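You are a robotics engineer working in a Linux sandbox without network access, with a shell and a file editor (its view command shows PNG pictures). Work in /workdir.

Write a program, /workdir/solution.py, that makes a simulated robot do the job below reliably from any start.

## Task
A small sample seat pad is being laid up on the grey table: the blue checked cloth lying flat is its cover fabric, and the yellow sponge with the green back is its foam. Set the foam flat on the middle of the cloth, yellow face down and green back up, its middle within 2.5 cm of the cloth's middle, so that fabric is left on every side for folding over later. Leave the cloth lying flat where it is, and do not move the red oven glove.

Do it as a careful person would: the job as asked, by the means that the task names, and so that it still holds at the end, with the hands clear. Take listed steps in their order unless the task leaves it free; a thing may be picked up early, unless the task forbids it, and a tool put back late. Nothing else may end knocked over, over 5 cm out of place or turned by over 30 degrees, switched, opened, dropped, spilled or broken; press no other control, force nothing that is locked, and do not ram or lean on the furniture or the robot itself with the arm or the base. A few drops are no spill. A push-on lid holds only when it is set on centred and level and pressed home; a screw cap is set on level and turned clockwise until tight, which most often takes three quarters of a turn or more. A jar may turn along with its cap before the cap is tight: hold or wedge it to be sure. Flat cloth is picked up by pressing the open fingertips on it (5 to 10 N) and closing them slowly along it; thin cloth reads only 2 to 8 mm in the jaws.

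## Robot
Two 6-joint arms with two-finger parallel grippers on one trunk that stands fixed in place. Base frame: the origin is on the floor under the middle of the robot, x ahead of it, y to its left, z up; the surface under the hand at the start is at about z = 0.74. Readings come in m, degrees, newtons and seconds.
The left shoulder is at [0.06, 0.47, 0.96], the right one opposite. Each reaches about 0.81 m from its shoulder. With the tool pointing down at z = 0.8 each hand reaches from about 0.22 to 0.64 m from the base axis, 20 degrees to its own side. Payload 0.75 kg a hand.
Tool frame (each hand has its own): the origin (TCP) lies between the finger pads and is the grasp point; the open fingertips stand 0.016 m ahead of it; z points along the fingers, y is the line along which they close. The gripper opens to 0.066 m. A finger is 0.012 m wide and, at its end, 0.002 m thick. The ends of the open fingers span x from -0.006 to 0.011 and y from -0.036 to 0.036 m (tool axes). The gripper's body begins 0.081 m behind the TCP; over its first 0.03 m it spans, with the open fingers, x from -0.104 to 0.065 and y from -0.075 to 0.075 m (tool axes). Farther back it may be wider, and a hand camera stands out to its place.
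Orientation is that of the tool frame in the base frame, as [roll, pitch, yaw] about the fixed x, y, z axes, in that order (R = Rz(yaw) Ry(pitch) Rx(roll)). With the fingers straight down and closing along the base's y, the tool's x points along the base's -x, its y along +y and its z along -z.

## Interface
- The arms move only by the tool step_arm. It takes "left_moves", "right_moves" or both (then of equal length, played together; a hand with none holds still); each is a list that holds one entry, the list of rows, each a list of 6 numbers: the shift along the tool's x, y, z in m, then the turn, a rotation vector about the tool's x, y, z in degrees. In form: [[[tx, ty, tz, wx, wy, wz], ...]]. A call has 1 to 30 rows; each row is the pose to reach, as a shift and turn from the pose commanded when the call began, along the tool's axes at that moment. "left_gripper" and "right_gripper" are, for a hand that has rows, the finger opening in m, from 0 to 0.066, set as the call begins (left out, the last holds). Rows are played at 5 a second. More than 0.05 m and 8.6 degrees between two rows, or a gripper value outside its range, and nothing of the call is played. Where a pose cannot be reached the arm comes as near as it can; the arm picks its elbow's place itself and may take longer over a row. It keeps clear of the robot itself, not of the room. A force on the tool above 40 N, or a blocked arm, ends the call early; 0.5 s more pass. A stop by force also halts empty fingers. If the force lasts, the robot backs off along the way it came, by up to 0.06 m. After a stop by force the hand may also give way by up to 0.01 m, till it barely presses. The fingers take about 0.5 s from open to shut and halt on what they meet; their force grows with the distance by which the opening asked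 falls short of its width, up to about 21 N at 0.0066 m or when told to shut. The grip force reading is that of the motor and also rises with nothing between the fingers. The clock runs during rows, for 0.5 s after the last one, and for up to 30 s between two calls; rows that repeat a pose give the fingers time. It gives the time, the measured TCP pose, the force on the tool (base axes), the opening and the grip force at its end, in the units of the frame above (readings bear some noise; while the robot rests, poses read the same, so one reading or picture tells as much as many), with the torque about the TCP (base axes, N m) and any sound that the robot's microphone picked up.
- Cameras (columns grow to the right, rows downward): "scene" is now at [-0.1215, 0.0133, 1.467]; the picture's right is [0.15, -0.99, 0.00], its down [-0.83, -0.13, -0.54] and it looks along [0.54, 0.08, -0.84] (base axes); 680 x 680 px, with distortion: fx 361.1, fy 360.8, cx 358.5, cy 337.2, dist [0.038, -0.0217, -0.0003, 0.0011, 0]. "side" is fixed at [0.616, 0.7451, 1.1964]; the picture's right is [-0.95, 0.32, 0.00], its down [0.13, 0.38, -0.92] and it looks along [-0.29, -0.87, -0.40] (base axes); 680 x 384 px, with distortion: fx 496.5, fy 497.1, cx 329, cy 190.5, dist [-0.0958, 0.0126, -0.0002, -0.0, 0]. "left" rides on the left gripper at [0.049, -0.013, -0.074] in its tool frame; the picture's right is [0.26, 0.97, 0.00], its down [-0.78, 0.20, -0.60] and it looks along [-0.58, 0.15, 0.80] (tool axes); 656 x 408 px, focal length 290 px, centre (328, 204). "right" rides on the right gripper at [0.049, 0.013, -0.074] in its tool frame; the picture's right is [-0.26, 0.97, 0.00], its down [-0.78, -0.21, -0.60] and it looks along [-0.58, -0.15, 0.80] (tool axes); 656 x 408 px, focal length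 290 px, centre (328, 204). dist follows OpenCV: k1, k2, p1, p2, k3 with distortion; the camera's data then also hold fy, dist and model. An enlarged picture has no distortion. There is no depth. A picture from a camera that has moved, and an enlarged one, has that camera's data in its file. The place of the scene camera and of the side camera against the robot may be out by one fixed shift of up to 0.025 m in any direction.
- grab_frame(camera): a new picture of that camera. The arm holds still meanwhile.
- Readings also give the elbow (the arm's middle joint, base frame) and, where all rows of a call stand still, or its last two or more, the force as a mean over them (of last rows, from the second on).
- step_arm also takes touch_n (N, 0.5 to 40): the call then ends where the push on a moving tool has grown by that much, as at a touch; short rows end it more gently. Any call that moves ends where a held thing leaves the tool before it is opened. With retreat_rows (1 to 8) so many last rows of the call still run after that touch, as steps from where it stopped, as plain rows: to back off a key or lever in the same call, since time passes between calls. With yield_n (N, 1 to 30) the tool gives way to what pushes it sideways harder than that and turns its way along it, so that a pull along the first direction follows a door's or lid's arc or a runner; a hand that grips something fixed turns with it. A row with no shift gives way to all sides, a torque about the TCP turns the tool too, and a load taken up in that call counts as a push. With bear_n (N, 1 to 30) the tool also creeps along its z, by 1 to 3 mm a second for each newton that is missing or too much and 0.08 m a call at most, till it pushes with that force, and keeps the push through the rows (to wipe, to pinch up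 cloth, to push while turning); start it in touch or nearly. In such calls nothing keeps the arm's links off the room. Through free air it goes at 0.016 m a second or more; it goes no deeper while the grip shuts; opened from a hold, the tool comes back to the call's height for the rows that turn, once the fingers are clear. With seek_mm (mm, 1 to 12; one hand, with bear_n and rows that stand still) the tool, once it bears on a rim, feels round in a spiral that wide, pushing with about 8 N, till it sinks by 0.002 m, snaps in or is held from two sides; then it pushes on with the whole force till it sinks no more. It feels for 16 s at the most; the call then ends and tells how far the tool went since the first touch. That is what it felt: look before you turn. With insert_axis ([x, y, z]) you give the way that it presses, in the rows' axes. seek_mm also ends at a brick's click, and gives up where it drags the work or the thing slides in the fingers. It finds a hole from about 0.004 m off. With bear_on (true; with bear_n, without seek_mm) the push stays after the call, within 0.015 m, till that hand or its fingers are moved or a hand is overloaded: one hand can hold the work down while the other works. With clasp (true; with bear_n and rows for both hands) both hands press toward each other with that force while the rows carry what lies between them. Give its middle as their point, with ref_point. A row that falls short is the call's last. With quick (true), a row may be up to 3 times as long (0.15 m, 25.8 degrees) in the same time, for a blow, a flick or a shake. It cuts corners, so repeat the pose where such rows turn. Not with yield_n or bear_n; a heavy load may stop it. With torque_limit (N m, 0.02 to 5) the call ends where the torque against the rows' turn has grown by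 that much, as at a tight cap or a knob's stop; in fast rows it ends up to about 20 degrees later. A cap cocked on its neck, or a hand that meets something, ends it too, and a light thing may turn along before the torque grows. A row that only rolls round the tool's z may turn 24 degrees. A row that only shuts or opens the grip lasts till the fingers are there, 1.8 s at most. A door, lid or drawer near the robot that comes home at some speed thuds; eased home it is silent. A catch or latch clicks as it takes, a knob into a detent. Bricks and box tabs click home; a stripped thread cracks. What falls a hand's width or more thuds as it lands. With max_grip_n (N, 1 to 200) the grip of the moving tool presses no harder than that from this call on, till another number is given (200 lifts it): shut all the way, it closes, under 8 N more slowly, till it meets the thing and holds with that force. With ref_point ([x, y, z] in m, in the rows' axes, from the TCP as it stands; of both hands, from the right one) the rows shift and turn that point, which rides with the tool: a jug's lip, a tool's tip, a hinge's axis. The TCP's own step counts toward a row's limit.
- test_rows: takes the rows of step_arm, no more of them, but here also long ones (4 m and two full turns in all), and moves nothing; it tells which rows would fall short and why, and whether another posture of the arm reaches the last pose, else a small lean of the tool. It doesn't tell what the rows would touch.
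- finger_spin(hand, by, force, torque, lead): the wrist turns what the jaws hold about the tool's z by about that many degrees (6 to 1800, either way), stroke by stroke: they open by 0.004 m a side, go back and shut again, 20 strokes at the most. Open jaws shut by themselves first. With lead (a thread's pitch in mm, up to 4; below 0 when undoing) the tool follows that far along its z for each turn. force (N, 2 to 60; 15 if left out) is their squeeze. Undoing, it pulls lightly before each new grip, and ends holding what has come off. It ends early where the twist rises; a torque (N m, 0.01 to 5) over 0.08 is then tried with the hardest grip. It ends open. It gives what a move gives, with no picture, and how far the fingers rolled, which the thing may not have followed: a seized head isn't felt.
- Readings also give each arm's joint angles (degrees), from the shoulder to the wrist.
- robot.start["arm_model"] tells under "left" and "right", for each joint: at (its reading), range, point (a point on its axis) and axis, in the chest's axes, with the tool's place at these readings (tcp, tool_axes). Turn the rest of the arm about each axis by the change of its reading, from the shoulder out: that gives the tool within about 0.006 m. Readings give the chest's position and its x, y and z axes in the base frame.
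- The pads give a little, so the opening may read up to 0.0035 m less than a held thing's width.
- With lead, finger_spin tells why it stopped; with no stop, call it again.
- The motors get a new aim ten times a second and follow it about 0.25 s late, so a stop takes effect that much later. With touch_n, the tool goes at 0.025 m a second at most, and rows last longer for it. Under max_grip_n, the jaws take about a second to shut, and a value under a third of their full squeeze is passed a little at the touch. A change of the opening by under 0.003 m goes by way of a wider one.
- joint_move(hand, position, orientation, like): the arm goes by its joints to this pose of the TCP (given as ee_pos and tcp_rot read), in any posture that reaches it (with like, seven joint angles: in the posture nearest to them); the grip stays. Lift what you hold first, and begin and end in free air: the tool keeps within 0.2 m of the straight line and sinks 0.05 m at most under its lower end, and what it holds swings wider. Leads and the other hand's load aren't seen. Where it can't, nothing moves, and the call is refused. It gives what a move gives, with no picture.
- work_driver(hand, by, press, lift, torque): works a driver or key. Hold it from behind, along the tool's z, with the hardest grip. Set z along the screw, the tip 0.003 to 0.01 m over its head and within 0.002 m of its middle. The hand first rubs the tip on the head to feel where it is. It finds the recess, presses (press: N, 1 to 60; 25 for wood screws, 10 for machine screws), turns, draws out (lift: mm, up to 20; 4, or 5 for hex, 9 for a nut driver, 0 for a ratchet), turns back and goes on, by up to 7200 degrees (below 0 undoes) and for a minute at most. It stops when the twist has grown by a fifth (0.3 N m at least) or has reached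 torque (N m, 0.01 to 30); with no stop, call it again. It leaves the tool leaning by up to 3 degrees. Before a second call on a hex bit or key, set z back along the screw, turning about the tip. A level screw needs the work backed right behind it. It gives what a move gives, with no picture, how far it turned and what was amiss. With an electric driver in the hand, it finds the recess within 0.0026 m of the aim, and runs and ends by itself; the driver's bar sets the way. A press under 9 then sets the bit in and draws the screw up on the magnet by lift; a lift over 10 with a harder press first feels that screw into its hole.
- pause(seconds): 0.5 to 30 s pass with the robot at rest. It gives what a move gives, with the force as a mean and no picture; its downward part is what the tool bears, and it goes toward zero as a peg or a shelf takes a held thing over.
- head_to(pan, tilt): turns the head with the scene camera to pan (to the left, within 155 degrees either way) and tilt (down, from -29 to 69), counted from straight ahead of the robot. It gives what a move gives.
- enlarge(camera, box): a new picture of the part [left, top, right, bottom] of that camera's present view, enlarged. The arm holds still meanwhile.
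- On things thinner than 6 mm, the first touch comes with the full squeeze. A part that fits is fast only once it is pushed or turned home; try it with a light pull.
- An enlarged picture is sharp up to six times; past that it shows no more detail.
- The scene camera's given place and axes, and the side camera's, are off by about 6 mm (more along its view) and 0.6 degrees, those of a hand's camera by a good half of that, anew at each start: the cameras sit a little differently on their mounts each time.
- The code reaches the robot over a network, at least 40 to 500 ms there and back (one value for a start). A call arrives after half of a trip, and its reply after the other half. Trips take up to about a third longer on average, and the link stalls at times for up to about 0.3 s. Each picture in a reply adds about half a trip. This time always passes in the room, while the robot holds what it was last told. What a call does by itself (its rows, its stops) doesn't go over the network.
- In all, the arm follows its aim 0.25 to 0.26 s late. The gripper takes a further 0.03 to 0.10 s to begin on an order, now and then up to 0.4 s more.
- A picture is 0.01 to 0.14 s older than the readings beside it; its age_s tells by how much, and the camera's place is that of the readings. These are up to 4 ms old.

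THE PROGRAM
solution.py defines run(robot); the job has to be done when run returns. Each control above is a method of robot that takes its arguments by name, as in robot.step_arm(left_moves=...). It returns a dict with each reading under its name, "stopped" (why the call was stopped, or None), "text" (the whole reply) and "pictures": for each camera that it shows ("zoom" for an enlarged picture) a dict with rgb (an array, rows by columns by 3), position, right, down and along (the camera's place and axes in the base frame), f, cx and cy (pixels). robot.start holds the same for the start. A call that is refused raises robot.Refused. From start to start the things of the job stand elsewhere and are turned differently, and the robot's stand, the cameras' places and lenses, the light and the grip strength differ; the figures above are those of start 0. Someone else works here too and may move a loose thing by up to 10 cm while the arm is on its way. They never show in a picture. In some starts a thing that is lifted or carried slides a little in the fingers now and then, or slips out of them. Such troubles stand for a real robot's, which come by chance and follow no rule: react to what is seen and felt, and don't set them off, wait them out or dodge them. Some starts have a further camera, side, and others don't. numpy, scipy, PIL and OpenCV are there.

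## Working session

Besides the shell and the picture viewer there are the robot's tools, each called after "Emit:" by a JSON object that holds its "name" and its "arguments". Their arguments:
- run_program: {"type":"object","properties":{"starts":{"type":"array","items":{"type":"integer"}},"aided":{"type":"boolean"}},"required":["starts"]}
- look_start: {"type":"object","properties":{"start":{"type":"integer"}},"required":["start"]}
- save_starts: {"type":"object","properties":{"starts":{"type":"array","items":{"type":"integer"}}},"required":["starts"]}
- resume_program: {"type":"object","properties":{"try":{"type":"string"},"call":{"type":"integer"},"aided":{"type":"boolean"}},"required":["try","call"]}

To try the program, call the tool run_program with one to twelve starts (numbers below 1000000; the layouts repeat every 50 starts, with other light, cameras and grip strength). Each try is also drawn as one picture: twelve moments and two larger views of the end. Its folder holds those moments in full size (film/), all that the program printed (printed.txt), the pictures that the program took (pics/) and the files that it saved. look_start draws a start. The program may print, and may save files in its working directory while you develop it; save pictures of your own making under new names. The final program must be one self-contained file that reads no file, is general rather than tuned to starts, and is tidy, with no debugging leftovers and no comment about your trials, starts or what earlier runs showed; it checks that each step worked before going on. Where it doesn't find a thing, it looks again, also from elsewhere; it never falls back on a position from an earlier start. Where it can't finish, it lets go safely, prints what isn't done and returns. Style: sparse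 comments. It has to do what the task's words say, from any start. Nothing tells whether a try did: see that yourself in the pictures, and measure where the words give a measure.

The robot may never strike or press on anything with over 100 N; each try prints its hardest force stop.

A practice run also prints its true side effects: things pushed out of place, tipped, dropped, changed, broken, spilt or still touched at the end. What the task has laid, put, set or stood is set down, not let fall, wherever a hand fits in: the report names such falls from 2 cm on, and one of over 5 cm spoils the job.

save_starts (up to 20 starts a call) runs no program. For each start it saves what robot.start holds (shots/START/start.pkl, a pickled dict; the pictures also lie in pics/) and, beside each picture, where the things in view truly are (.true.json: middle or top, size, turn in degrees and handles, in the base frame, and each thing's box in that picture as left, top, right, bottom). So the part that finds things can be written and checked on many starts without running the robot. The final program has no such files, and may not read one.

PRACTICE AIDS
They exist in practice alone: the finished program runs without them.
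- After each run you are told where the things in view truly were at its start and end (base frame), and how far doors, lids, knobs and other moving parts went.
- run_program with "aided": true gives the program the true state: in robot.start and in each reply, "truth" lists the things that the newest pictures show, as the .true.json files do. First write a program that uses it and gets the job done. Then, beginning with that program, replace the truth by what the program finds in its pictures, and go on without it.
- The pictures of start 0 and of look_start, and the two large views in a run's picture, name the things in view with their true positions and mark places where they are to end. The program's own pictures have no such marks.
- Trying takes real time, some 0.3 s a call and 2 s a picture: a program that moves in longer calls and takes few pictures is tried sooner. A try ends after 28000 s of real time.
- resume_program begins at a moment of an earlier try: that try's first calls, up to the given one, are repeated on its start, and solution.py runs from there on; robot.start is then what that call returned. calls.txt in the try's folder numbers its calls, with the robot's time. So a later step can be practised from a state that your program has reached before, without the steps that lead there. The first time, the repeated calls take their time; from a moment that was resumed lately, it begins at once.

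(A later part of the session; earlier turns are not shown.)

```bash
cd /workdir; ls dev runs | head -100; cat dev/p1_see.py
```

```text
dev:
cal.py
col.py
e1.py
e2.py
e3.py
e5.py
e6.py
e7.py
e8.py
e9.py
hard.jpg
hard.py
keys.py
lag.py
log.sh
m.jpg
mk.sh
mont.py
o0.png
o1.png
ov.py
ov.txt
ov0.jpg
ov1.jpg
ov2.jpg
ov3.jpg
ov4.jpg
ovl.py
p1_see.py
p2_arm.py
p3_job.py
p3_width.py
size.py
spy.py
spy2.py
sum.sh
t1.py
t2.py
t3.py
tips.py
tips2.py
xlib.py

runs:
004_start18
005_start0
006_start1
006_start20
006_start9
007_start0
007_start1
007_start20
007_start9
008_start0
008_start1
008_start15
008_start22
009_start0
009_start15
009_start22
009_start9
010_start0
010_start15
010_start22
010_start9
011_start0
011_start15
011_start9
012_start0
012_start1
012_start4
013_start14
013_start15
013_start17
013_start22
013_start29
013_start42
013_start46
013_start7
013_start8
013_start9
014_start118
014_start14
014_start18
014_start2
014_start32
014_start68
014_start8
014_start82
"""Set the foam (a sponge), green back up, on the middle of the checked cloth."""
from dataclasses import dataclass, replace
from itertools import permutations, product

import cv2
import numpy as np
from scipy import ndimage
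from scipy.optimize import least_squares
from scipy.spatial.transform import Rotation

TABLE_Z = 0.74
CLOTH_HALF = np.array([0.165, 0.115])
CLOTH_THICK = 0.006
FOAM_HALF = np.array([0.0475, 0.0323])
FOAM_THICK = 0.032
FOAM_BACK = 0.006
FOAM_CORNER = 0.009
OPEN = 0.066
TIP = np.array([0.004, 0.0, 0.016])
PAD = np.array([0.004, 0.0, 0.006])
UP = np.array([0.0, 0.0, 1.0])

# Maps are views from above of this part of the room; rows run along y, columns along x.
MAP_FROM = np.array([0.05, -0.60])
MAP_TO = np.array([0.90, 0.70])
CELL = 0.002
GRID = np.stack(np.meshgrid(*(np.arange(a, b, CELL) for a, b in zip(MAP_FROM, MAP_TO))), -1)


class Unfinished(Exception):
    pass


def unit(degrees):
    return np.array([np.cos(np.radians(degrees)), np.sin(np.radians(degrees))])


def bearing(vector):
    return float(np.degrees(np.arctan2(vector[1], vector[0])))


def wrap(degrees, period=360):
    return (degrees + period / 2) % period - period / 2


def turn(vector):
    return Rotation.from_rotvec(vector, degrees=True).as_matrix()


def turn_vector(matrix):
    return Rotation.from_matrix(matrix).as_rotvec(degrees=True)


def at_height(xy, z):
    xy = np.asarray(xy, float)
    return np.concatenate([xy, np.broadcast_to(z, xy.shape[:-1])[..., None]], -1)


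def morph(mask, operation, radius):
    kernel = cv2.getStructuringElement(cv2.MORPH_ELLIPSE, (2 * round(radius) + 1,) * 2)
    return cv2.morphologyEx(mask.astype(np.uint8), operation, kernel) > 0


def grow(mask, radius):
    return morph(mask, cv2.MORPH_DILATE, radius)


def largest(mask):
    labels, count = ndimage.label(mask)
    return labels == 1 + np.bincount(labels.ravel())[1:].argmax() if count else mask


def rim(mask):
    return mask & ~ndimage.binary_erosion(mask, border_value=1)


def outside(excess):
    """Signed distance from a box, given how far a point lies beyond each of its faces."""
    return np.linalg.norm(np.maximum(excess, 0), axis=-1) + np.minimum(excess.max(-1), 0)


@dataclass
class Slab:
    """A level, oblong thing; yaw is the bearing of its long side."""
    xy: np.ndarray
    yaw: float
    half: np.ndarray
    top: float

    def local(self, xy):
        return (xy - self.xy) @ np.array([unit(self.yaw), unit(self.yaw + 90)]).T

    def world(self, local):
        return self.xy + local @ np.array([unit(self.yaw), unit(self.yaw + 90)])

    def distance(self, xy, corner=0.0):
        return outside(np.abs(self.local(xy)) - self.half + corner) - corner

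    def moved_like(self, before, after):
        return Slab(self.xy + after.xy - before.xy, self.yaw + after.yaw - before.yaw, self.half, self.top + after.top - before.top)

    def points(self, margin=0.0):
        steps = np.linspace(-1, 1, 15)
        return self.world(np.stack(np.meshgrid(steps, steps), -1).reshape(-1, 2) * (self.half + margin))


class View:
    """A picture with its camera's geometry, sorted by colour."""

    def __init__(self, picture):
        self.origin = np.array(picture["position"], float)
        self.axes = np.array([picture[key] for key in ("right", "down", "along")], float).T
        self.lens = np.array([[picture["f"], 0, picture["cx"] - 0.5],
                              [0, picture.get("fy", picture["f"]), picture["cy"] - 0.5], [0, 0, 1]])
        self.rgb = np.ascontiguousarray(picture["rgb"], np.uint8)
        if picture.get("dist") is not None:
            self.rgb = cv2.undistort(self.rgb, self.lens, np.array(picture["dist"], float))
        self.sort_colours()

    def sort_colours(self):
        image = cv2.GaussianBlur(self.rgb.astype(np.float32), (0, 0), 0.8)
        some = image[::4, ::4].reshape(-1, 3)
        low = some.min(1)
        pale = some[(low >= 0.5 * some.max(1)) & (low >= 0.6 * np.percentile(low, 95))]
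        image /= np.median(pale if len(pale) else some, 0) + 1
        hue, saturation, self.value = cv2.split(cv2.cvtColor(image, cv2.COLOR_RGB2HSV))
        r, g, b = cv2.split(image)

        def colour(middle, spread, least_saturation, least_chroma, strength):
            core = ((abs(wrap(hue - middle)) < spread) & (saturation > least_saturation)
                    & (saturation * self.value > least_chroma))
            core = morph(core, cv2.MORPH_OPEN, 1)
            nearby = cv2.blur(strength * core, (9, 9)) / (cv2.blur(np.float32(core), (9, 9)) + 1e-6)
            return grow(core, 3) & (strength > 0.5 * nearby)

        self.green = colour(130, 35, 0.28, 0.03, g - np.maximum(r, b))
        self.yellow = colour(50, 12, 0.36, 0.12, np.minimum(r, g) - b)
        self.blue = colour(223, 12, 0.45, 0.15, b - np.maximum(r, g))
        self.red = colour(0, 12, 0.6, 0.15, r - np.maximum(g, b))
        self.dark = (self.value < 0.42) & ~(self.green | self.yellow | self.blue | self.red)

    def pixels(self, points):
        seen = (points - self.origin) @ self.axes @ self.lens.T
        return seen[..., :2] / np.maximum(seen[..., 2:], 1e-6)

    def rays(self, pixels):
        rays = at_height(pixels, 1.0) @ np.linalg.inv(self.lens).T @ self.axes.T
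        return rays / np.linalg.norm(rays, axis=-1, keepdims=True)

    def sample(self, image, points, beyond=0.0):
        pixels = self.pixels(points)
        return ndimage.map_coordinates(np.float32(image), [pixels[..., 1], pixels[..., 0]], order=1, cval=beyond)

    def map(self, mask, z, beyond=0.0):
        return self.sample(mask, at_height(GRID, z), beyond) > 0.5

    def cloth_map(self, z):
        return largest(morph(self.map(self.blue, z), cv2.MORPH_CLOSE, 0.016 / CELL))


def find_cloth(view):
    z = TABLE_Z + CLOTH_THICK / 2
    mask = ndimage.binary_fill_holes(view.cloth_map(z))
    if mask.sum() * CELL ** 2 < 2 * CLOTH_HALF.prod():
        return None
    unseen = grow(morph(view.map(view.dark, z, 1.0), cv2.MORPH_OPEN, 4), 6)
    hull = cv2.convexHull(np.argwhere(mask)[:, ::-1].astype(np.int32))
    edge = rim(cv2.fillConvexPoly(np.zeros(mask.shape, np.uint8), hull, 1) > 0)
    edge = GRID[edge & grow(mask, 2) & ~unseen & ~grow(view.map(view.red, z), 10)]
    if len(edge) < 50:
        return None
    middle, _, yaw = cv2.minAreaRect(np.float32(GRID[mask] * 1000))

    def misfit(q):
        return np.r_[Slab(q[:2], q[2], q[3:], z).distance(edge), q[3:] - CLOTH_HALF]

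    fits = [least_squares(misfit, [middle[0] / 1000, middle[1] / 1000, guess, *CLOTH_HALF],
                          x_scale=[0.01, 0.01, 3, 0.01, 0.01], loss="soft_l1", f_scale=0.005) for guess in (yaw, yaw + 90)]
    best = min(fits, key=lambda fit: fit.cost).x
    return Slab(best[:2], wrap(best[2], 180), best[3:], z)


def find_foam(view):
    """Search a view from afar for the foam, which may lie partly under the cloth."""
    top = TABLE_Z + FOAM_THICK
    green, yellow = view.map(view.green, top), view.map(view.yellow, top)
    seen = largest(grow(green | yellow, 3)) & (green | yellow)
    if seen.sum() < 30:
        return None
    open_table = ~(seen | view.cloth_map(top) | morph(view.map(view.dark, top, 1.0), cv2.MORPH_OPEN, 4))
    row, column = np.argwhere(seen).mean(0).astype(int)
    near = np.s_[max(row - 80, 0):row + 80, max(column - 80, 0):column + 80]
    on_back = np.float32(2.0 * green - yellow - open_table)[near]
    on_side = np.float32(2.0 * yellow + green - open_table)[near]
    slant = (view.origin[:2] - GRID[row, column]) * FOAM_THICK / (view.origin[2] - TABLE_Z)
    patch = np.stack(np.meshgrid(*[np.arange(-45, 46) * CELL] * 2), -1)
    best, foam = -np.inf, None
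    for yaw in range(0, 180, 5):
        layers = [Slab(slant * k, yaw, FOAM_HALF, top).distance(patch, FOAM_CORNER) < 0 for k in (0, 0.5, 1)]
        score = (cv2.filter2D(on_back, -1, np.float32(layers[0]))
                 + cv2.filter2D(on_side, -1, np.float32((layers[1] | layers[2]) & ~layers[0])))
        if score.max() > best:
            best = score.max()
            foam = Slab(GRID[near].reshape(-1, 2)[score.argmax()], yaw, FOAM_HALF, top)
    return fit_foam(view, foam)[0]


def ray_gaps(origin, rays, foam, depth):
    """By how much each ray misses the foam's top `depth` metres; negative where it runs through them."""
    def gap(lengths):
        points = origin + rays[:, None] * lengths[..., None]
        excess = np.stack([foam.distance(points[..., :2], FOAM_CORNER),
                           abs(points[..., 2] - foam.top + depth / 2) - depth / 2], -1)
        return outside(excess + 0.002) - 0.002

    lengths = (rays @ (at_height(foam.xy, foam.top) - origin))[:, None]
    for span in (0.06, 0.015, 0.004, 0.001):
        tried = lengths + np.linspace(-span, span, 9)
        gaps = gap(tried)
        lengths = np.take_along_axis(tried, gaps.argmin(1)[:, None], 1)
    return gaps.min(1)


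def fit_foam(view, guess, pivot=None):
    """Fit the foam's shape to its outline.

    For a hand camera, pivot is the TCP: the foam's height and the hand's unread lean about it are fitted too.
    Returns the foam and the lean, or None twice.
    """
    green = ndimage.binary_fill_holes(view.green)
    whole = morph(green | view.yellow, cv2.MORPH_CLOSE, 3)
    whole = ndimage.binary_fill_holes(largest(grow(whole, 5)) & whole)
    outlines = []
    for mask, depth in ((green & whole, FOAM_BACK), (whole, FOAM_THICK)):
        pixels = np.argwhere(rim(mask))[:, ::-1]
        if len(pixels) > 20:
            outlines.append((view.rays(pixels[::1 + len(pixels) // 90 * 2]), depth))
    if not outlines:
        return None, None
    centre = view.origin if pivot is None else pivot
    freedom = np.array([0.03, 0.03, 5.0] + ([0.0] * 3 if pivot is None else [0.004, 2.5, 2.5]))

    def model(q):
        q = q * freedom
        return Slab(guess.xy + q[:2], guess.yaw + q[2], FOAM_HALF, guess.top + q[3]), turn([q[4], q[5], 0])

    def gaps(q):
        foam, lean = model(q)
        origin = centre + lean @ (view.origin - centre)
        return np.concatenate([ray_gaps(origin, rays @ lean.T, foam, depth) for rays, depth in outlines])

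    def misfit(q, blur):
        # An outline well inside the shape is only the edge of something in front of it.
        gap = gaps(q) / blur
        return np.r_[gap / np.sqrt(1 + np.where(gap < 0, gap ** 2, gap / 2)), q]

    q = np.zeros(6)
    for blur in (0.004, 0.001):
        q = least_squares(misfit, q, args=(blur,), max_nfev=15, xtol=1e-3, ftol=1e-3).x
    gap = gaps(q)
    if np.mean(gap > 0.004) > 0.1 or np.mean(abs(gap) < 0.002) < 0.25:
        return None, None
    return model(q)


def bare_share(view, foam):
    """The share of the foam's back that shows."""
    return float(view.sample(view.green, at_height(foam.points(-0.004), foam.top)).mean())


def camera_shift(view, position, axes):
    """How far a hand camera sits from its given place (tool axes), going by the open fingertips in its view."""
    brightness = np.log(view.value + 0.1)
    shifts = np.stack(np.meshgrid(*[np.arange(-32, 32.1, 0.5)] * 2), -1).reshape(-1, 1, 2)
    camera_side = np.sign((view.origin - position) @ axes[:, 1])
    tips, found = [], []
    for side in (-1, 1):
        ridge = (0.0225, -0.021) if side == camera_side else (0.0157, -0.0106)
        outline = np.array([[x, side * OPEN / 2, z] for x, z in (ridge, (0.0088, 0.016), (0, 0.016), (-0.004, -0.008))])
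        outline = position + outline @ axes.T
        corners = view.pixels(outline)
        edge, normals = [], []
        for a, b in zip(corners, corners[1:]):
            normal = unit(bearing(b - a) + 90)
            edge.extend(np.linspace(a, b, 14)[1:-1])
            normals.extend([1.5 * normal * np.sign(normal @ (a - corners.mean(0)))] * 12)
        outer, inner = (ndimage.map_coordinates(brightness, (shifts + edge + way * np.array(normals)).T[::-1],
                                                order=1, mode="nearest") for way in (1, -1))
        score = np.sqrt(np.maximum(outer - inner, 0)).mean(0)
        if score.max() < 0.5:
            return None
        tips.append(outline[1:3].mean(0))
        found.append(view.pixels(tips[-1]) + shifts[score.argmax(), 0])
    return least_squares(lambda q: np.r_[(view.pixels(np.array(tips) - axes @ q) - found).ravel(), q / 0.004],
                         np.zeros(3), x_scale=0.001).x
```

```bash
cd /workdir; cat dev/p2_arm.py dev/p3_job.py
```

```text
def tool_axes(facing, tilt):
    """Fingers down, the hand camera toward the bearing `facing`, the wrist leaning that way by `tilt`."""
    return Rotation.from_euler("ZXY", [facing, 180, -tilt], degrees=True).as_matrix()


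def tool_pose(xy, z, facing, tilt, part=PAD):
    """The TCP's pose that brings that part of the fingers to the place."""
    axes = tool_axes(facing, tilt)
    return at_height(xy, z) - axes @ part, axes


class Arm:
    LINK, HAND = 0.302, 0.200
    LOWEST_ELBOW = 9.0
    # How far friction makes each moving joint trail its aim.
    JOINT_LAG = np.radians([0.12, 1.0, 0.45, 0.16, 0.21, 0.18])

    def __init__(self, robot, readings, name):
        self.robot, self.readings, self.name = robot, readings, name
        self.model = readings["arm_model"][name]
        self.shoulder = np.add(readings["chest position"], self.model["point"][1])
        side = np.sign(self.shoulder[1])
        self.parked = np.array([0.33, 0.38 * side, 0.98]), tool_axes(110 * side, 0)
        self.lag = np.zeros(6)
        self.lean = np.eye(3)
        self.camera_shift = None

    @property
    def position(self):
        return np.array(self.readings[f"{self.name}_ee_pos"], float)

    @property
    def read_axes(self):
        return Rotation.from_euler("xyz", self.readings[f"{self.name}_tcp_rot"], degrees=True).as_matrix()

    @property
    def axes(self):
        return self.lean @ self.read_axes

    @property
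    def joints(self):
        return np.radians(np.delete(self.readings[f"{self.name}_joint angles"], 2))

    @property
    def opening(self):
        return self.readings[f"{self.name}_gripper_width"]

    @property
    def squeeze(self):
        return self.readings[f"{self.name}_gripper_force"]

    def place_of(self, part):
        return self.position + self.axes @ part

    def reaches(self, position, axes, spare=0.02):
        """A quick estimate: the pose is within the arm's span and leaves the wrist well bent."""
        wrist = position - self.HAND * axes[:, 2] - self.shoulder
        span = np.array([np.hypot(*wrist[:2]), wrist[2]])
        stretch = np.linalg.norm(span - self.LINK * unit(max(self.LOWEST_ELBOW, bearing(span))))
        forearm = bearing(span) - np.degrees(np.arccos(min(np.linalg.norm(span) / 2 / self.LINK, 1)))
        bend = forearm - bearing([axes[:2, 2] @ unit(bearing(wrist)), axes[2, 2]])
        roll = wrap(bearing(axes[:, 0]) - bearing(-wrist))
        return stretch < self.LINK - spare and span[0] > 0.2 and bend > 10 and abs(roll) < 125

    def can_follow(self, poses):
        rows = [np.r_[(position - self.position) @ self.read_axes, turn_vector(self.read_axes.T @ axes)].tolist()
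                for position, axes in poses]
        return "fall short" not in self.robot.test_rows(**{f"{self.name}_moves": [rows]})["text"]

    def jacobian(self, joints):
        rotation, shift, axes, points = np.eye(3), np.zeros(3), [], []
        links = (np.delete(self.model[key], 2, 0) for key in ("axis", "point", "at"))
        for angle, axis, point, at in zip(np.degrees(joints), *links):
            axes.append(rotation @ axis)
            points.append(rotation @ point + shift)
            rotation = rotation @ turn(axis * (angle - at))
            shift = points[-1] - rotation @ point
        return np.hstack([np.cross(axes, rotation @ self.model["tcp"] + shift - points), axes]).T

    def joint_change(self, joints, shift, twist):
        return np.linalg.lstsq(self.jacobian(joints), np.r_[shift, np.radians(twist)], rcond=0.005)[0]

    def rows(self, position, axes, speed):
        """Rows along a straight line, each aimed ahead by the lag of the joints that it moves."""
        shift, twist = position - self.position, turn_vector(self.lean.T @ axes @ self.read_axes.T)
        count = int(np.clip(max(np.linalg.norm(shift) * 5 / speed, np.linalg.norm(twist) / 7) + 1, 1, 22))
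        joints = self.joints
        first = self.jacobian(joints) @ self.lag
        frame = turn(np.degrees(first[3:])) @ self.read_axes
        rows = [np.zeros(6)]
        for done in np.linspace(0, 1, count + 1):
            change = self.joint_change(joints, shift / count, twist / count)
            joints = joints + change * (done > 0)
            self.lag = np.clip(self.lag + 20 * count * change, -self.JOINT_LAG, self.JOINT_LAG)
            lead = self.jacobian(joints) @ self.lag
            aim = turn(np.degrees(lead[3:])) @ turn(twist * done) @ self.read_axes
            row = np.r_[frame.T @ (shift * done + lead[:3] - first[:3]), turn_vector(frame.T @ aim)]
            step = row - rows[-1]
            parts = int(max(np.linalg.norm(step[:3]) / 0.049, np.linalg.norm(step[3:]) / 8.5)) + 1
            rows.extend(np.linspace(rows[-1], row, parts + 1)[1:])
        return np.array(rows[1:31]).tolist()

    def play(self, rows, opening=None, **options):
        if opening is not None:
            options[f"{self.name}_gripper"] = opening
        self.readings.update(self.robot.step_arm(**{f"{self.name}_moves": [rows]}, **options))
        if self.readings["stopped"]:
            self.lag = np.zeros(6)
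        return not self.readings["stopped"]

    def move(self, position, axes=None, speed=0.15, within=0.03, **options):
        """Move straight, and again while still not within that distance. False after a stop."""
        axes = self.axes if axes is None else axes
        for _ in range(3):
            if not self.play(self.rows(position, axes, speed), **options):
                return False
            off_turn = np.linalg.norm(turn_vector(axes @ self.axes.T))
            if np.linalg.norm(position - self.position) < within and off_turn < 8:
                return True
        return np.linalg.norm(position - self.position) < 0.03

    def rise(self, z, speed=0.15):
        if self.position[2] < z - 0.015:
            self.move(at_height(self.position[:2], z), speed=speed)

    def set_fingers(self, opening):
        still = [[0.0] * 6] * 3
        return self.play(still, opening) or self.play(still, opening)

    def look(self):
        view = View(self.robot.grab_frame(camera=self.name)["pictures"][self.name])
        if self.camera_shift is None and self.opening > OPEN - 0.001:
            self.camera_shift = camera_shift(view, self.position, self.read_axes)
        if self.camera_shift is not None:
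            view.origin += self.read_axes @ self.camera_shift
        return view

    def see_foam(self, guess):
        foam, lean = fit_foam(self.look(), guess, self.position)
        if foam is not None:
            self.lean = turn((turn_vector(self.lean) + turn_vector(lean)) / 2)
        return foam


BITE = 0.019
GRIP_DEPTH = 0.012
SQUEEZE = 0.018
LIFT = 0.038
CLEAR_Z = TABLE_Z + 0.12
BOTH_HANDS = np.array([0.36, 0.0])
CORNERS = np.array([[1, 1], [1, -1], [-1, -1], [-1, 1]])


@dataclass
class Scene:
    view: View
    cloth: Slab
    foam: Slab
    bare: float
    glove: np.ndarray

    @property
    def off_middle(self):
        return float(np.linalg.norm(self.foam.xy - self.cloth.xy))

    @property
    def foam_on_cloth(self):
        return self.bare > 0.9 and self.cloth.distance(self.foam.points()).max() < 0

    @property
    def foam_free(self):
        gaps = self.cloth.distance(self.foam.points())
        return self.bare > 0.9 and (gaps.min() > 0 or gaps.min() < -0.02)

    def glove_gap(self, xy):
        return np.linalg.norm(self.glove[:, None] - np.reshape(xy, (-1, 2)), axis=-1).min(initial=1.0)

    def foam_at(self, xy, yaw):
        return Slab(xy, yaw, FOAM_HALF, TABLE_Z + FOAM_THICK + CLOTH_THICK * (self.cloth.distance(xy) < 0))


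@dataclass
class Grip:
    """A hold across one corner of the foam, which is as wide as the open jaws."""
    arm: Arm
    corner: np.ndarray
    tilt: float

    def pose(self, foam, back=0.0, up=0.0):
        facing = foam.yaw + bearing(self.corner)
        xy = foam.world(self.corner * foam.half) + (back - BITE) * unit(facing)
        return tool_pose(xy, foam.top - GRIP_DEPTH + up, facing, self.tilt)

    def fingertips(self, foam, back=0.0):
        position, axes = self.pose(foam, back)
        return np.array([position + axes @ (TIP + [0, y, 0]) for y in (-OPEN / 2, OPEN / 2)])[:, :2]

    def suits(self, foam, scene, back=0.0, spare=0.02):
        return (all(self.arm.reaches(*self.pose(foam, *station), spare) for station in ((0, 0), (back, 0), (back, 0.08)))
                and scene.glove_gap([self.fingertips(foam), self.fingertips(foam, back)]) > 0.02)


@dataclass
class Carry:
    cost: float
    grip: Grip
    goal: Slab


class Job:
    def __init__(self, robot):
        self.robot = robot
        self.readings = dict(robot.start)
        self.arms = [Arm(robot, self.readings, name) for name in ("left", "right")]

    def park(self):
        for arm in self.arms:
            arm.rise(CLEAR_Z)
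        for _ in range(2):
            away = [arm for arm in self.arms if np.linalg.norm(arm.position - arm.parked[0]) > 0.04]
            if not away:
                return
            moves = {arm.name: arm.rows(*arm.parked, 0.2) for arm in away}
            count = max(map(len, moves.values()))
            self.readings.update(self.robot.step_arm(
                **{f"{name}_moves": [rows + rows[-1:] * (count - len(rows))] for name, rows in moves.items()},
                **{f"{name}_gripper": OPEN for name in moves}))

    def close_up(self, view, points):
        pixels = view.pixels(at_height(points, TABLE_Z + 0.01))
        box = np.clip([pixels.min(0) - 15, pixels.max(0) + 15], 0, view.rgb.shape[1::-1])
        return View(self.robot.enlarge(camera="scene", box=box.astype(int).ravel().tolist())["pictures"]["zoom"])

    def survey(self):
        """Look at the table with the hands out of the way, turning the head until cloth and foam are seen."""
        self.park()
        scene = None
        for pan in (None, 35, -35, 0):
            if pan is not None:
                self.readings.update(self.robot.head_to(pan=pan, tilt=55))
            view = View(self.robot.grab_frame(camera="scene")["pictures"]["scene"])
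            cloth, foam = find_cloth(view), find_foam(view)
            if cloth is None or view.sample(np.ones_like(view.value), at_height(cloth.points(0.02), cloth.top)).min() < 0.5:
                continue
            glove = GRID[view.map(view.red, TABLE_Z + 0.02)][::5]
            view = self.close_up(view, np.vstack([thing.points(0.02) for thing in (cloth, foam) if thing]))
            cloth, foam = find_cloth(view) or cloth, find_foam(view)
            scene = Scene(view, cloth, foam, bare_share(view, foam) if foam else 0.0, glove)
            if scene.foam_on_cloth:
                scene.foam = fit_foam(view, replace(foam, top=foam.top + CLOTH_THICK))[0]
            if scene.foam:
                break
        if scene is None:
            raise Unfinished("the cloth was not found")
        return scene

    def grips(self, arms, tilts):
        return [Grip(*choice) for choice in product(arms, CORNERS, tilts)]

    def carries(self, scene, arms, foam, xy, spare=0.02):
        goals = [scene.foam_at(xy, scene.cloth.yaw + quarter) for quarter in range(0, 360, 90)]
        return [Carry(grip.tilt + 0.4 * abs(wrap(goal.yaw - foam.yaw)) + 100 * np.linalg.norm(grip.pose(goal)[0] - grip.arm.shoulder), grip, goal)
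                for grip in self.grips(arms, (0, 15, 30)) if grip.suits(foam, scene, spare=spare)
                for goal in goals if abs(wrap(goal.yaw - foam.yaw)) < 100 and grip.suits(goal, scene)]

    def best(self, plans, foam):
        for plan in sorted(plans, key=lambda plan: plan.cost)[:8]:
            stations = ((foam, 0.1), (foam, 0), (foam, LIFT), (plan.goal, LIFT), (plan.goal, 0))
            if plan.grip.arm.can_follow([plan.grip.pose(place, up=up) for place, up in stations]):
                return plan
        return None

    def plan_carry(self, scene):
        """Straight to the cloth's middle if one hand can, else to a free spot from which the other hand can."""
        cloth, foam = scene.cloth, scene.foam
        plan = self.best(self.carries(scene, self.arms, foam, cloth.xy), foam)
        on_table = cv2.convexHull(np.float32(np.vstack([cloth.points(), foam.points()])))
        spots = sorted(GRID[::10, ::10].reshape(-1, 2), key=lambda spot: np.linalg.norm(spot - BOTH_HANDS))
        for spot, (giver, taker) in product(spots, permutations(self.arms)):
            if plan:
                return plan
            if cv2.pointPolygonTest(on_table, spot, True) > 0.03 and abs(cloth.distance(spot)) > 0.075:
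                plan = self.best([plan for plan in self.carries(scene, [giver], foam, spot)
                                  if scene.glove_gap(plan.goal.points()) > 0.03
                                  and self.carries(scene, [taker], plan.goal, cloth.xy, spare=0.04)], foam)
        raise Unfinished("no hand can bring the foam to the cloth's middle")

    def plan_draw(self, scene):
        """Slide the foam out the shortest way, by the corner that is least covered."""
        cloth, foam = scene.cloth, scene.foam
        plans = []
        for way in cloth.yaw + np.arange(0, 360, 45):
            pull = next(d for d in np.arange(0.03, 0.6, 0.005) if cloth.distance(foam.points() + d * unit(way)).min() > 0.03)
            goal = replace(foam, xy=foam.xy + pull * unit(way))
            if unit(way)[0] < -0.2 or scene.glove_gap(np.linspace(foam.xy, goal.xy, 10)[3:]) < 0.05:
                continue
            for grip in self.grips(self.arms, (0, 15, 30, 40)):
                under = max(0.005 - cloth.distance(grip.fingertips(foam)).min() - 0.0005 * grip.tilt, 0)
                if grip.suits(foam, scene, back=0.04) and grip.suits(goal, scene):
                    plans.append(Carry(1000 * under + 100 * pull + 0.1 * grip.tilt, grip, goal))
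        return self.best(plans, foam)

    def pick(self, grip, foam, stations):
        """Close in by the hand camera through stations (back, up) and grip.

        Returns the foam as that arm saw it, or None if it has moved off or was missed.
        """
        arm = grip.arm
        for index, station in enumerate(stations):
            if not arm.move(*grip.pose(foam, *station), speed=0.08 if index else 0.2):
                return None
            seen = arm.see_foam(foam)
            if seen is None or np.linalg.norm(seen.xy - foam.xy) > (0.015 if index else 0.05):
                return None
            foam = seen
        if not arm.move(*grip.pose(foam), speed=0.05, within=0.005):
            return None
        arm.set_fingers(SQUEEZE)
        if self.holds(arm):
            return foam
        arm.set_fingers(OPEN)
        return None

    def holds(self, arm):
        view = arm.look()
        between = np.array([arm.place_of(PAD + [0, y, 0]) for y in np.linspace(-0.005, 0.005, 5)])
        return arm.squeeze > 1.2 and view.sample(grow(view.green | view.yellow, 8), between).mean() > 0.5

    def bring(self, arm, position, axes, speed):
        """Move with the foam in the fingers. Soft foam can set off a false stop, so look before giving up."""
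        for _ in range(3):
            arrived = arm.move(position, axes, speed=speed, within=0.008)
            if not self.holds(arm):
                return False
            if arrived:
                return True
        return False

    def carry(self, scene):
        plan = self.plan_carry(scene)
        grip, arm = plan.grip, plan.grip.arm
        foam = self.pick(grip, scene.foam, [(0.0007 * grip.tilt, 0.1), (0.004, 0.04)])
        if foam is None:
            return
        goal = plan.goal.moved_like(scene.foam, foam)
        high = min(foam.top, goal.top) + LIFT + 0.01 * (scene.glove_gap(np.linspace(scene.foam.xy, plan.goal.xy, 20)) < 0.06)
        if (self.bring(arm, *grip.pose(foam, up=high - foam.top), 0.06)
                and self.bring(arm, *grip.pose(goal, up=high - goal.top), 0.1)):
            self.bring(arm, *grip.pose(goal), 0.04)
        self.let_go(arm, grip.pose(goal)[0][2])

    def let_go(self, arm, z):
        for _ in range(2):
            if arm.position[2] > z + 0.004 and arm.squeeze > 1.2:
                arm.move(at_height(arm.position[:2], z), speed=0.04)
        arm.set_fingers(OPEN)
        arm.move(arm.position + 0.01 * arm.axes[:, 0] + 0.05 * UP, speed=0.08)

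    def draw_out(self, scene):
        plan = self.plan_draw(scene)
        if plan is None:
            raise Unfinished("the foam is under the cloth and out of reach")
        grip, arm = plan.grip, plan.grip.arm
        foam = self.pick(grip, scene.foam, [(0.05, 0.09), (0.04, 0.03), (0.03, 0.002)])
        if foam is None:
            arm.move(arm.position + at_height(0.04 * unit(bearing(arm.axes[:, 0])), 0.01), speed=0.08)
            return
        self.bring(arm, *grip.pose(plan.goal.moved_like(scene.foam, foam), up=0.002), 0.04)
        self.let_go(arm, grip.pose(foam)[0][2])

    def work(self):
        for _ in range(8):
            scene = self.survey()
            if scene.foam is None:
                raise Unfinished("the foam was not found")
            if scene.foam_on_cloth and scene.off_middle < 0.014:
                return
            if scene.foam_free:
                self.carry(scene)
            else:
                self.draw_out(scene)
        raise Unfinished("the foam is not on the cloth's middle")


def run(robot):
    job = Job(robot)
    try:
        job.work()
        print("Done: the foam lies on the middle of the cloth.")
    except Unfinished as reason:
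        print(f"Not done: {reason}.")
```

```bash
cd /workdir; cat dev/mk.sh dev/spy.py dev/spy2.py dev/keys.py dev/e9.py; cat dev/sum.sh dev/log.sh; cat dev/mont.py
```

```text
cd /workdir; cat dev/p1_see.py dev/p2_arm.py dev/p3_job.py "$@" > solution.py; python3 -m py_compile solution.py; date


# ---------------- dev only ----------------
import pickle as _pk, time as _time
np.set_printoptions(precision=4, suppress=True, linewidth=220)


class Spy:
    def __init__(s, robot):
        s.r = robot; s.start = robot.start; s.Refused = robot.Refused; s.n = 0; s.truth = {}; s.last = {k: v for k, v in robot.start.items() if k != 'pictures'}
        s.note(robot.start)
    def note(s, rep):
        for x in rep.get('truth') or []: s.truth[x['name']] = x
    def tr(s):
        o = ''
        if 'sponge' in s.truth:
            t = s.truth['sponge']; c = np.array(t['corners']); e = max((c[1] - c[0], c[2] - c[1]), key=lambda v: np.hypot(*v[:2]))
            o += f" | S{t['centre']} yaw{bearing(e) % 180:.0f} top{t['top_z']}"
        if 'tea towel' in s.truth:
            t = s.truth['tea towel']; o += f" C{t['centre']} top{t['top_z']} open{t['lies_open']}"
        return o
    def peek(s, p, half=0.12, cam='side'):
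        pic = s.start['pictures'].get(cam)
        if pic is None: return
        d = np.array(p) - pic['position']; z = d @ pic['along']; u = np.array([d @ pic['right'], d @ pic['down']]) / z * pic['f'] + [pic['cx'], pic['cy']]; h = half / z * pic['f']
        H, W = pic['rgb'].shape[:2]
        try: s.enlarge(camera=cam, box=[int(max(0, u[0] - h)), int(max(0, u[1] - h * H / W)), int(min(W, u[0] + h)), int(min(H, u[1] + h * H / W))])
        except Exception as e: print('peek', e)
    def __getattr__(s, name):
        f = getattr(s.r, name)
        def g(**kw):
            s.n += 1
            rep = f(**kw); s.note(rep); s.last.update({k: v for k, v in rep.items() if k != 'pictures'})
            o = f"  #{s.n} {name}"
            if name == 'step_arm':
                o = f"  #{s.n} t{rep['time_s']}"
                for h in ('left', 'right'):
                    if h + '_moves' in kw:
                        o += f" {h[0]} n{len(kw[h + '_moves'][0])} p{rep[h + '_ee_pos']} r{rep[h + '_tcp_rot']} F{rep[h + '_ft_force']} w{rep[h + '_gripper_width']} g{rep[h + '_gripper_force']}"
            if name == 'test_rows': o += ' ' + rep['text'][:150]
            if rep.get('pictures'):
                _pk.dump(dict(s.last, pictures=rep['pictures']), open(f"c{s.n:03d}_{kw.get('camera')}.pkl", 'wb')); o += ' ' + str(kw.get('camera'))
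            print((o + s.tr()).replace(', ', ','), rep['stopped'] or '')
            return rep
        return g


def _trace(owner, name, args=False):
    f = owner[name] if isinstance(owner, dict) else getattr(owner, name)
    def fmt(r):
        if isinstance(r, Slab): return f"<{r.xy} yaw{r.yaw:.1f} top{r.top:.4f}>"
        if isinstance(r, tuple): return '(' + ' '.join(map(fmt, r)) + ')'
        if isinstance(r, np.ndarray) and r.shape == (3, 3): return 'rv' + str(turn_vector(r).round(1))
        if isinstance(r, np.ndarray) and r.size > 12: return 'arr'
        if isinstance(r, Arm): return r.name
        if isinstance(r, float): return f"{r:.4f}"
        return str(r) if r is None or isinstance(r, (int, bool, np.bool_, np.ndarray, str)) else type(r).__name__
    def g(*a, **k):
        if args: print('>>', name, fmt(a))
        r = f(*a, **k); print('  =', name, fmt(r)); return r
    if isinstance(owner, dict): owner[name] = g
    else: setattr(owner, name, g)


for _n in ('find_cloth', 'fit_foam', 'camera_shift', 'bare_share'):
    _trace(globals(), _n)


for _n in ('carry', 'draw_out', 'pick', 'holds', 'let_go'):
    _trace(Job, _n, _n != 'holds')
def _plan(name):
    f = getattr(Job, name)
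    def g(s, *a, **k):
        t = _time.process_time(); p = f(s, *a, **k)
        print('PLAN', name, p and (p.grip.arm.name, round(bearing(p.grip.pose(a[0].foam)[1][:, 0])), p.grip.tilt, p.goal.xy, round(wrap(p.goal.yaw - a[0].foam.yaw)), round(p.cost)), f'cpu {_time.process_time() - t:.1f}'); return p
    setattr(Job, name, g)
_plan('plan_carry'); _plan('plan_draw')
_sv = Job.survey
def _sv2(s, *a, **k):
    c = _sv(s, *a, **k); t = getattr(s.robot, 'truth', {})
    print('SURVEY', 'cloth', c.cloth.xy, round(c.cloth.yaw, 1), 'rel', c.foam and ((c.foam.xy - c.cloth.xy) * 1000).round(1), 'bare', round(c.bare, 2), 'true', 'sponge' in t and (np.subtract(t['sponge']['centre'], t['tea towel']['centre']) * 1000).round(), s.robot.tr()); return c
Job.survey = _sv2
_sf = Arm.see_foam
def _sf2(s, g):
    f = _sf(s, g)
    if f: print('     pad at', f.local(s.place_of(PAD)[:2]), 'height %.4f' % (s.place_of(PAD)[2] - f.top))
    return f
Arm.see_foam = _sf2
_mv = Arm.move
def _mv2(s, p, *a, **k):
    r = _mv(s, p, *a, **k); print('     move err mm', ((s.position - p) * 1000).round(1)); return r
Arm.move = _mv2
_rw, _pl = Arm.rows, Arm.play
def _rw2(s, p, a, sp):
    l = s.lag.copy(); j = s.joints; r = _rw(s, p, a, sp); s._t = (p, a, l, s.lag.copy(), j); return r
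def _pl2(s, *a, **k):
    t = s.__dict__.pop('_t', None); r = _pl(s, *a, **k)
    if t and r: print('LAG', *np.degrees(np.r_[t[2], t[3], s.joints - t[4], s.joint_change(s.joints, s.position - t[0], turn_vector(s.axes @ t[1].T))]).round(3))
    return r
Arm.rows, Arm.play = _rw2, _pl2
_st = Arm.set_fingers
def _st2(s, o):
    r = _st(s, o); s.robot.peek(s.position, .2); return r
Arm.set_fingers = _st2
_run = run
def run(robot):
    _run(Spy(robot)); print(' ' * 2500 + '.')


KEYS = {18: 343.6, 68: 320.8, 118: 356.9, 32: 311.1, 82: 337.6, 132: 365.8, 2: 339.6, 52: 343.4, 102: 325.4, 8: 367.4, 14: 320.2, 46: 352.1, 25: 366.5, 75: 318.7, 125: 326.9, 49: 317.6, 10: 341.2, 60: 322.3}
def which(robot): return min(KEYS, key=lambda n: abs(KEYS[n] - robot.start['pictures']['scene']['f']))


def run(robot):
    n = which(robot)
    robot = Spy(robot)
    job = Job(robot); job.park()
    L, R = job.arms
    job.readings.update(robot.head_to(pan=0, tilt=55))
    def look(tag):
        v = View(robot.enlarge(camera='scene', box=[190, 190, 590, 490])['pictures']['zoom']); robot.peek([.42, -.1, .78], .3)
        t = robot.truth['tea towel']; print('RES', tag, robot.tr(), t.get('own_corners') or t); return v
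    v = look('start'); cloth = find_cloth(v); foam = find_foam(v)
    still = [[0.0] * 6]
    def tip(xy, z, facing): return tool_pose(xy, TABLE_Z + z, facing, 0, TIP)
    def press(arm, xy, facing, force=6, opening=OPEN):
        arm.move(*tip(xy, 0.1, facing), speed=0.2, opening=opening); arm.move(*tip(xy, 0.016, facing), speed=0.08)
        arm.play(still * 12, bear_n=force); robot.peek(arm.position, .2)
    def pinch(arm, xy, facing, inward):
        press(arm, xy, facing)
        d = at_height(inward, 0) @ arm.read_axes
        arm.play([list(np.r_[d * min(k / 5, 1), 0, 0, 0]) for k in range(1, 11)], 0.0, bear_n=6, max_grip_n=30); arm.look(); robot.peek(arm.position, .2)
        print('RES pinch', arm.opening, arm.squeeze)
    if n == 18:
        xy = cloth.world([0, -0.09]); press(R, xy, -90)
        R.move(R.position + [0, -0.12, 0], speed=0.04, bear_n=6, within=1); look('dragged')
    if n == 68:
        xy = cloth.world([-0.02, -cloth.half[1] + 0.02]); pinch(R, xy, 180, [0, 0.03]); xy = R.place_of(TIP)[:2]
        R.move(*tip(xy + [0, -0.03], 0.03, 180), speed=0.05); look('lifted')
        R.move(*tip(xy + [0, -0.2], 0.03, 180), speed=0.06); look('pulled')
        R.move(*tip(xy + [0, -0.21], 0.015, 180), speed=0.06); R.set_fingers(OPEN)
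    if n in (32, 82, 118):
        if n == 82: f = 180; xy0 = cloth.world([-cloth.half[0] + 0.03, 0]); pinch(R, xy0, f, [0, 0])
        else: f = -90; xy0 = cloth.world([-cloth.half[0] + 0.02, 0]); pinch(R, xy0, f, [0.03 * (n == 32), 0])
        for dx, z in ((0.04, 0.06), (0.11, 0.11), (0.22, 0.11)):
            R.move(*tip(xy0 + [dx, 0], z, f), speed=0.08); look(f'up{dx}')
        for dx, z in ((0.11, 0.11), (0.03, 0.06), (0, 0.02)):
            R.move(*tip(xy0 + [dx, 0], z, f), speed=0.08)
        R.set_fingers(OPEN)
    if n == 2:
        xy = cloth.world([0, cloth.half[1] + 0.025]); press(L, xy, 90, 3)
        L.move(L.position + [0, -0.095, 0], speed=0.04, bear_n=3, within=1); look('pushed')
    if n in (8, 14):
        sc = Scene(v, cloth, foam, 0.8, GRID[v.map(v.red, TABLE_Z + .02)][::5])
        xy = cloth.world(np.clip(cloth.local(foam.xy + [0, -0.17]), -cloth.half + .04, cloth.half - .04))
        press(R, xy, -90, 10)
        g = [g for g in job.grips([L], (15,)) if abs(wrap(foam.yaw + bearing(g.corner) - 135)) < 20][0]
        globals()['SQUEEZE'] = 0.008
        f = job.pick(g, foam, [(0.04, 0.09), (0.02, 0.04)])
        for dy in (0.02, 0.04, 0.08) if f else ():
            job.bring(L, *g.pose(replace(f, xy=f.xy + [0, dy])), 0.03); look(f'pull{dy} {L.squeeze}')
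        L.set_fingers(OPEN)
    job.park(); look('end')
    print(' ' * 2600 + '.')
for d in "$@"; do echo "== $d"; grep 'SURVEY\|PLAN\|one:\|Error\|holds False\|pick None' $d/printed.txt | sed 's/, /,/g; s/array//' | cut -c1-200; done; date
grep -v '^ *\.\?$' $1/printed.txt | sed 's/ open0.2[0-9]//; s/; the commanded pose is now the measured one//; s/ F\[[^]]*\]//g; s/stopped in row//' | cut -c1-220 | grep -v 'grab_frame\|enlarge\|^LAG\|find_cloth\|bare_share\|rv\[0. 0. 0.\]'
import sys,glob,cv2,numpy as np,os
W=int(os.environ.get('W',500));C=int(os.environ.get('C',4));H=int(os.environ.get('H',W*0.75))
fs=sys.argv[1:];ims=[]
for f in fs:
    im=cv2.imread(f);k=min(W/im.shape[1],H/im.shape[0]);im=cv2.resize(im,None,fx=k,fy=k,interpolation=cv2.INTER_AREA)
    o=np.zeros((H,W,3),'uint8');o[:im.shape[0],:im.shape[1]]=im[:H,:W]
    cv2.putText(o,(f.split('/')[1].split('_')[-1]+' ' if f.startswith('runs') else '')+os.path.basename(f)[:-4],(5,18),0,.55,(0,255,255),2);ims.append(o)
while len(ims)%C:ims.append(ims[0]*0)
cv2.imwrite('/workdir/dev/m.jpg',np.vstack([np.hstack(ims[i:i+C]) for i in range(0,len(ims),C)]))
```

```bash
cd /workdir; ls runs/014_start{18,68,82}/pics runs/014_start18; W=480 H=360 C=4 python3 dev/mont.py runs/014_start18/pics/*zoom.png runs/014_start68/pics/*zoom.png
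```

```text
runs/014_start18:
c003_scene.pkl
c004_side.pkl
c008_side.pkl
c010_scene.pkl
c011_side.pkl
c014_scene.pkl
c015_side.pkl
calls.txt
film
film.png
pics
printed.txt
solution.py

runs/014_start18/pics:
000_left.json
000_left.png
000_right.json
000_right.png
000_scene.json
000_scene.png
000_side.json
000_side.png
003_zoom.json
003_zoom.png
004_zoom.json
004_zoom.png
009_zoom.json
009_zoom.png
012_zoom.json
012_zoom.png
013_zoom.json
013_zoom.png
016_zoom.json
016_zoom.png
017_zoom.json
017_zoom.png

runs/014_start68/pics:
000_left.json
000_left.png
000_right.json
000_right.png
000_scene.json
000_scene.png
000_side.json
000_side.png
003_zoom.json
003_zoom.png
004_zoom.json
004_zoom.png
010_zoom.json
010_zoom.png
012_right.json
012_right.png
013_zoom.json
013_zoom.png
016_zoom.json
016_zoom.png
017_zoom.json
017_zoom.png
019_zoom.json
019_zoom.png
020_zoom.json
020_zoom.png
024_zoom.json
024_zoom.png
028_zoom.json
028_zoom.png
029_zoom.json
029_zoom.png

runs/014_start82/pics:
000_left.json
000_left.png
000_right.json
000_right.png
000_scene.json
000_scene.png
000_side.json
000_side.png
003_zoom.json
003_zoom.png
004_zoom.json
004_zoom.png
010_zoom.json
010_zoom.png
013_right.json
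013_right.png
014_zoom.json
014_zoom.png
016_zoom.json
016_zoom.png
017_zoom.json
017_zoom.png
020_zoom.json
020_zoom.png
021_zoom.json
021_zoom.png
025_zoom.json
025_zoom.png
027_zoom.json
027_zoom.png
033_zoom.json
033_zoom.png
037_zoom.json
037_zoom.png
038_zoom.json
038_zoom.png
```

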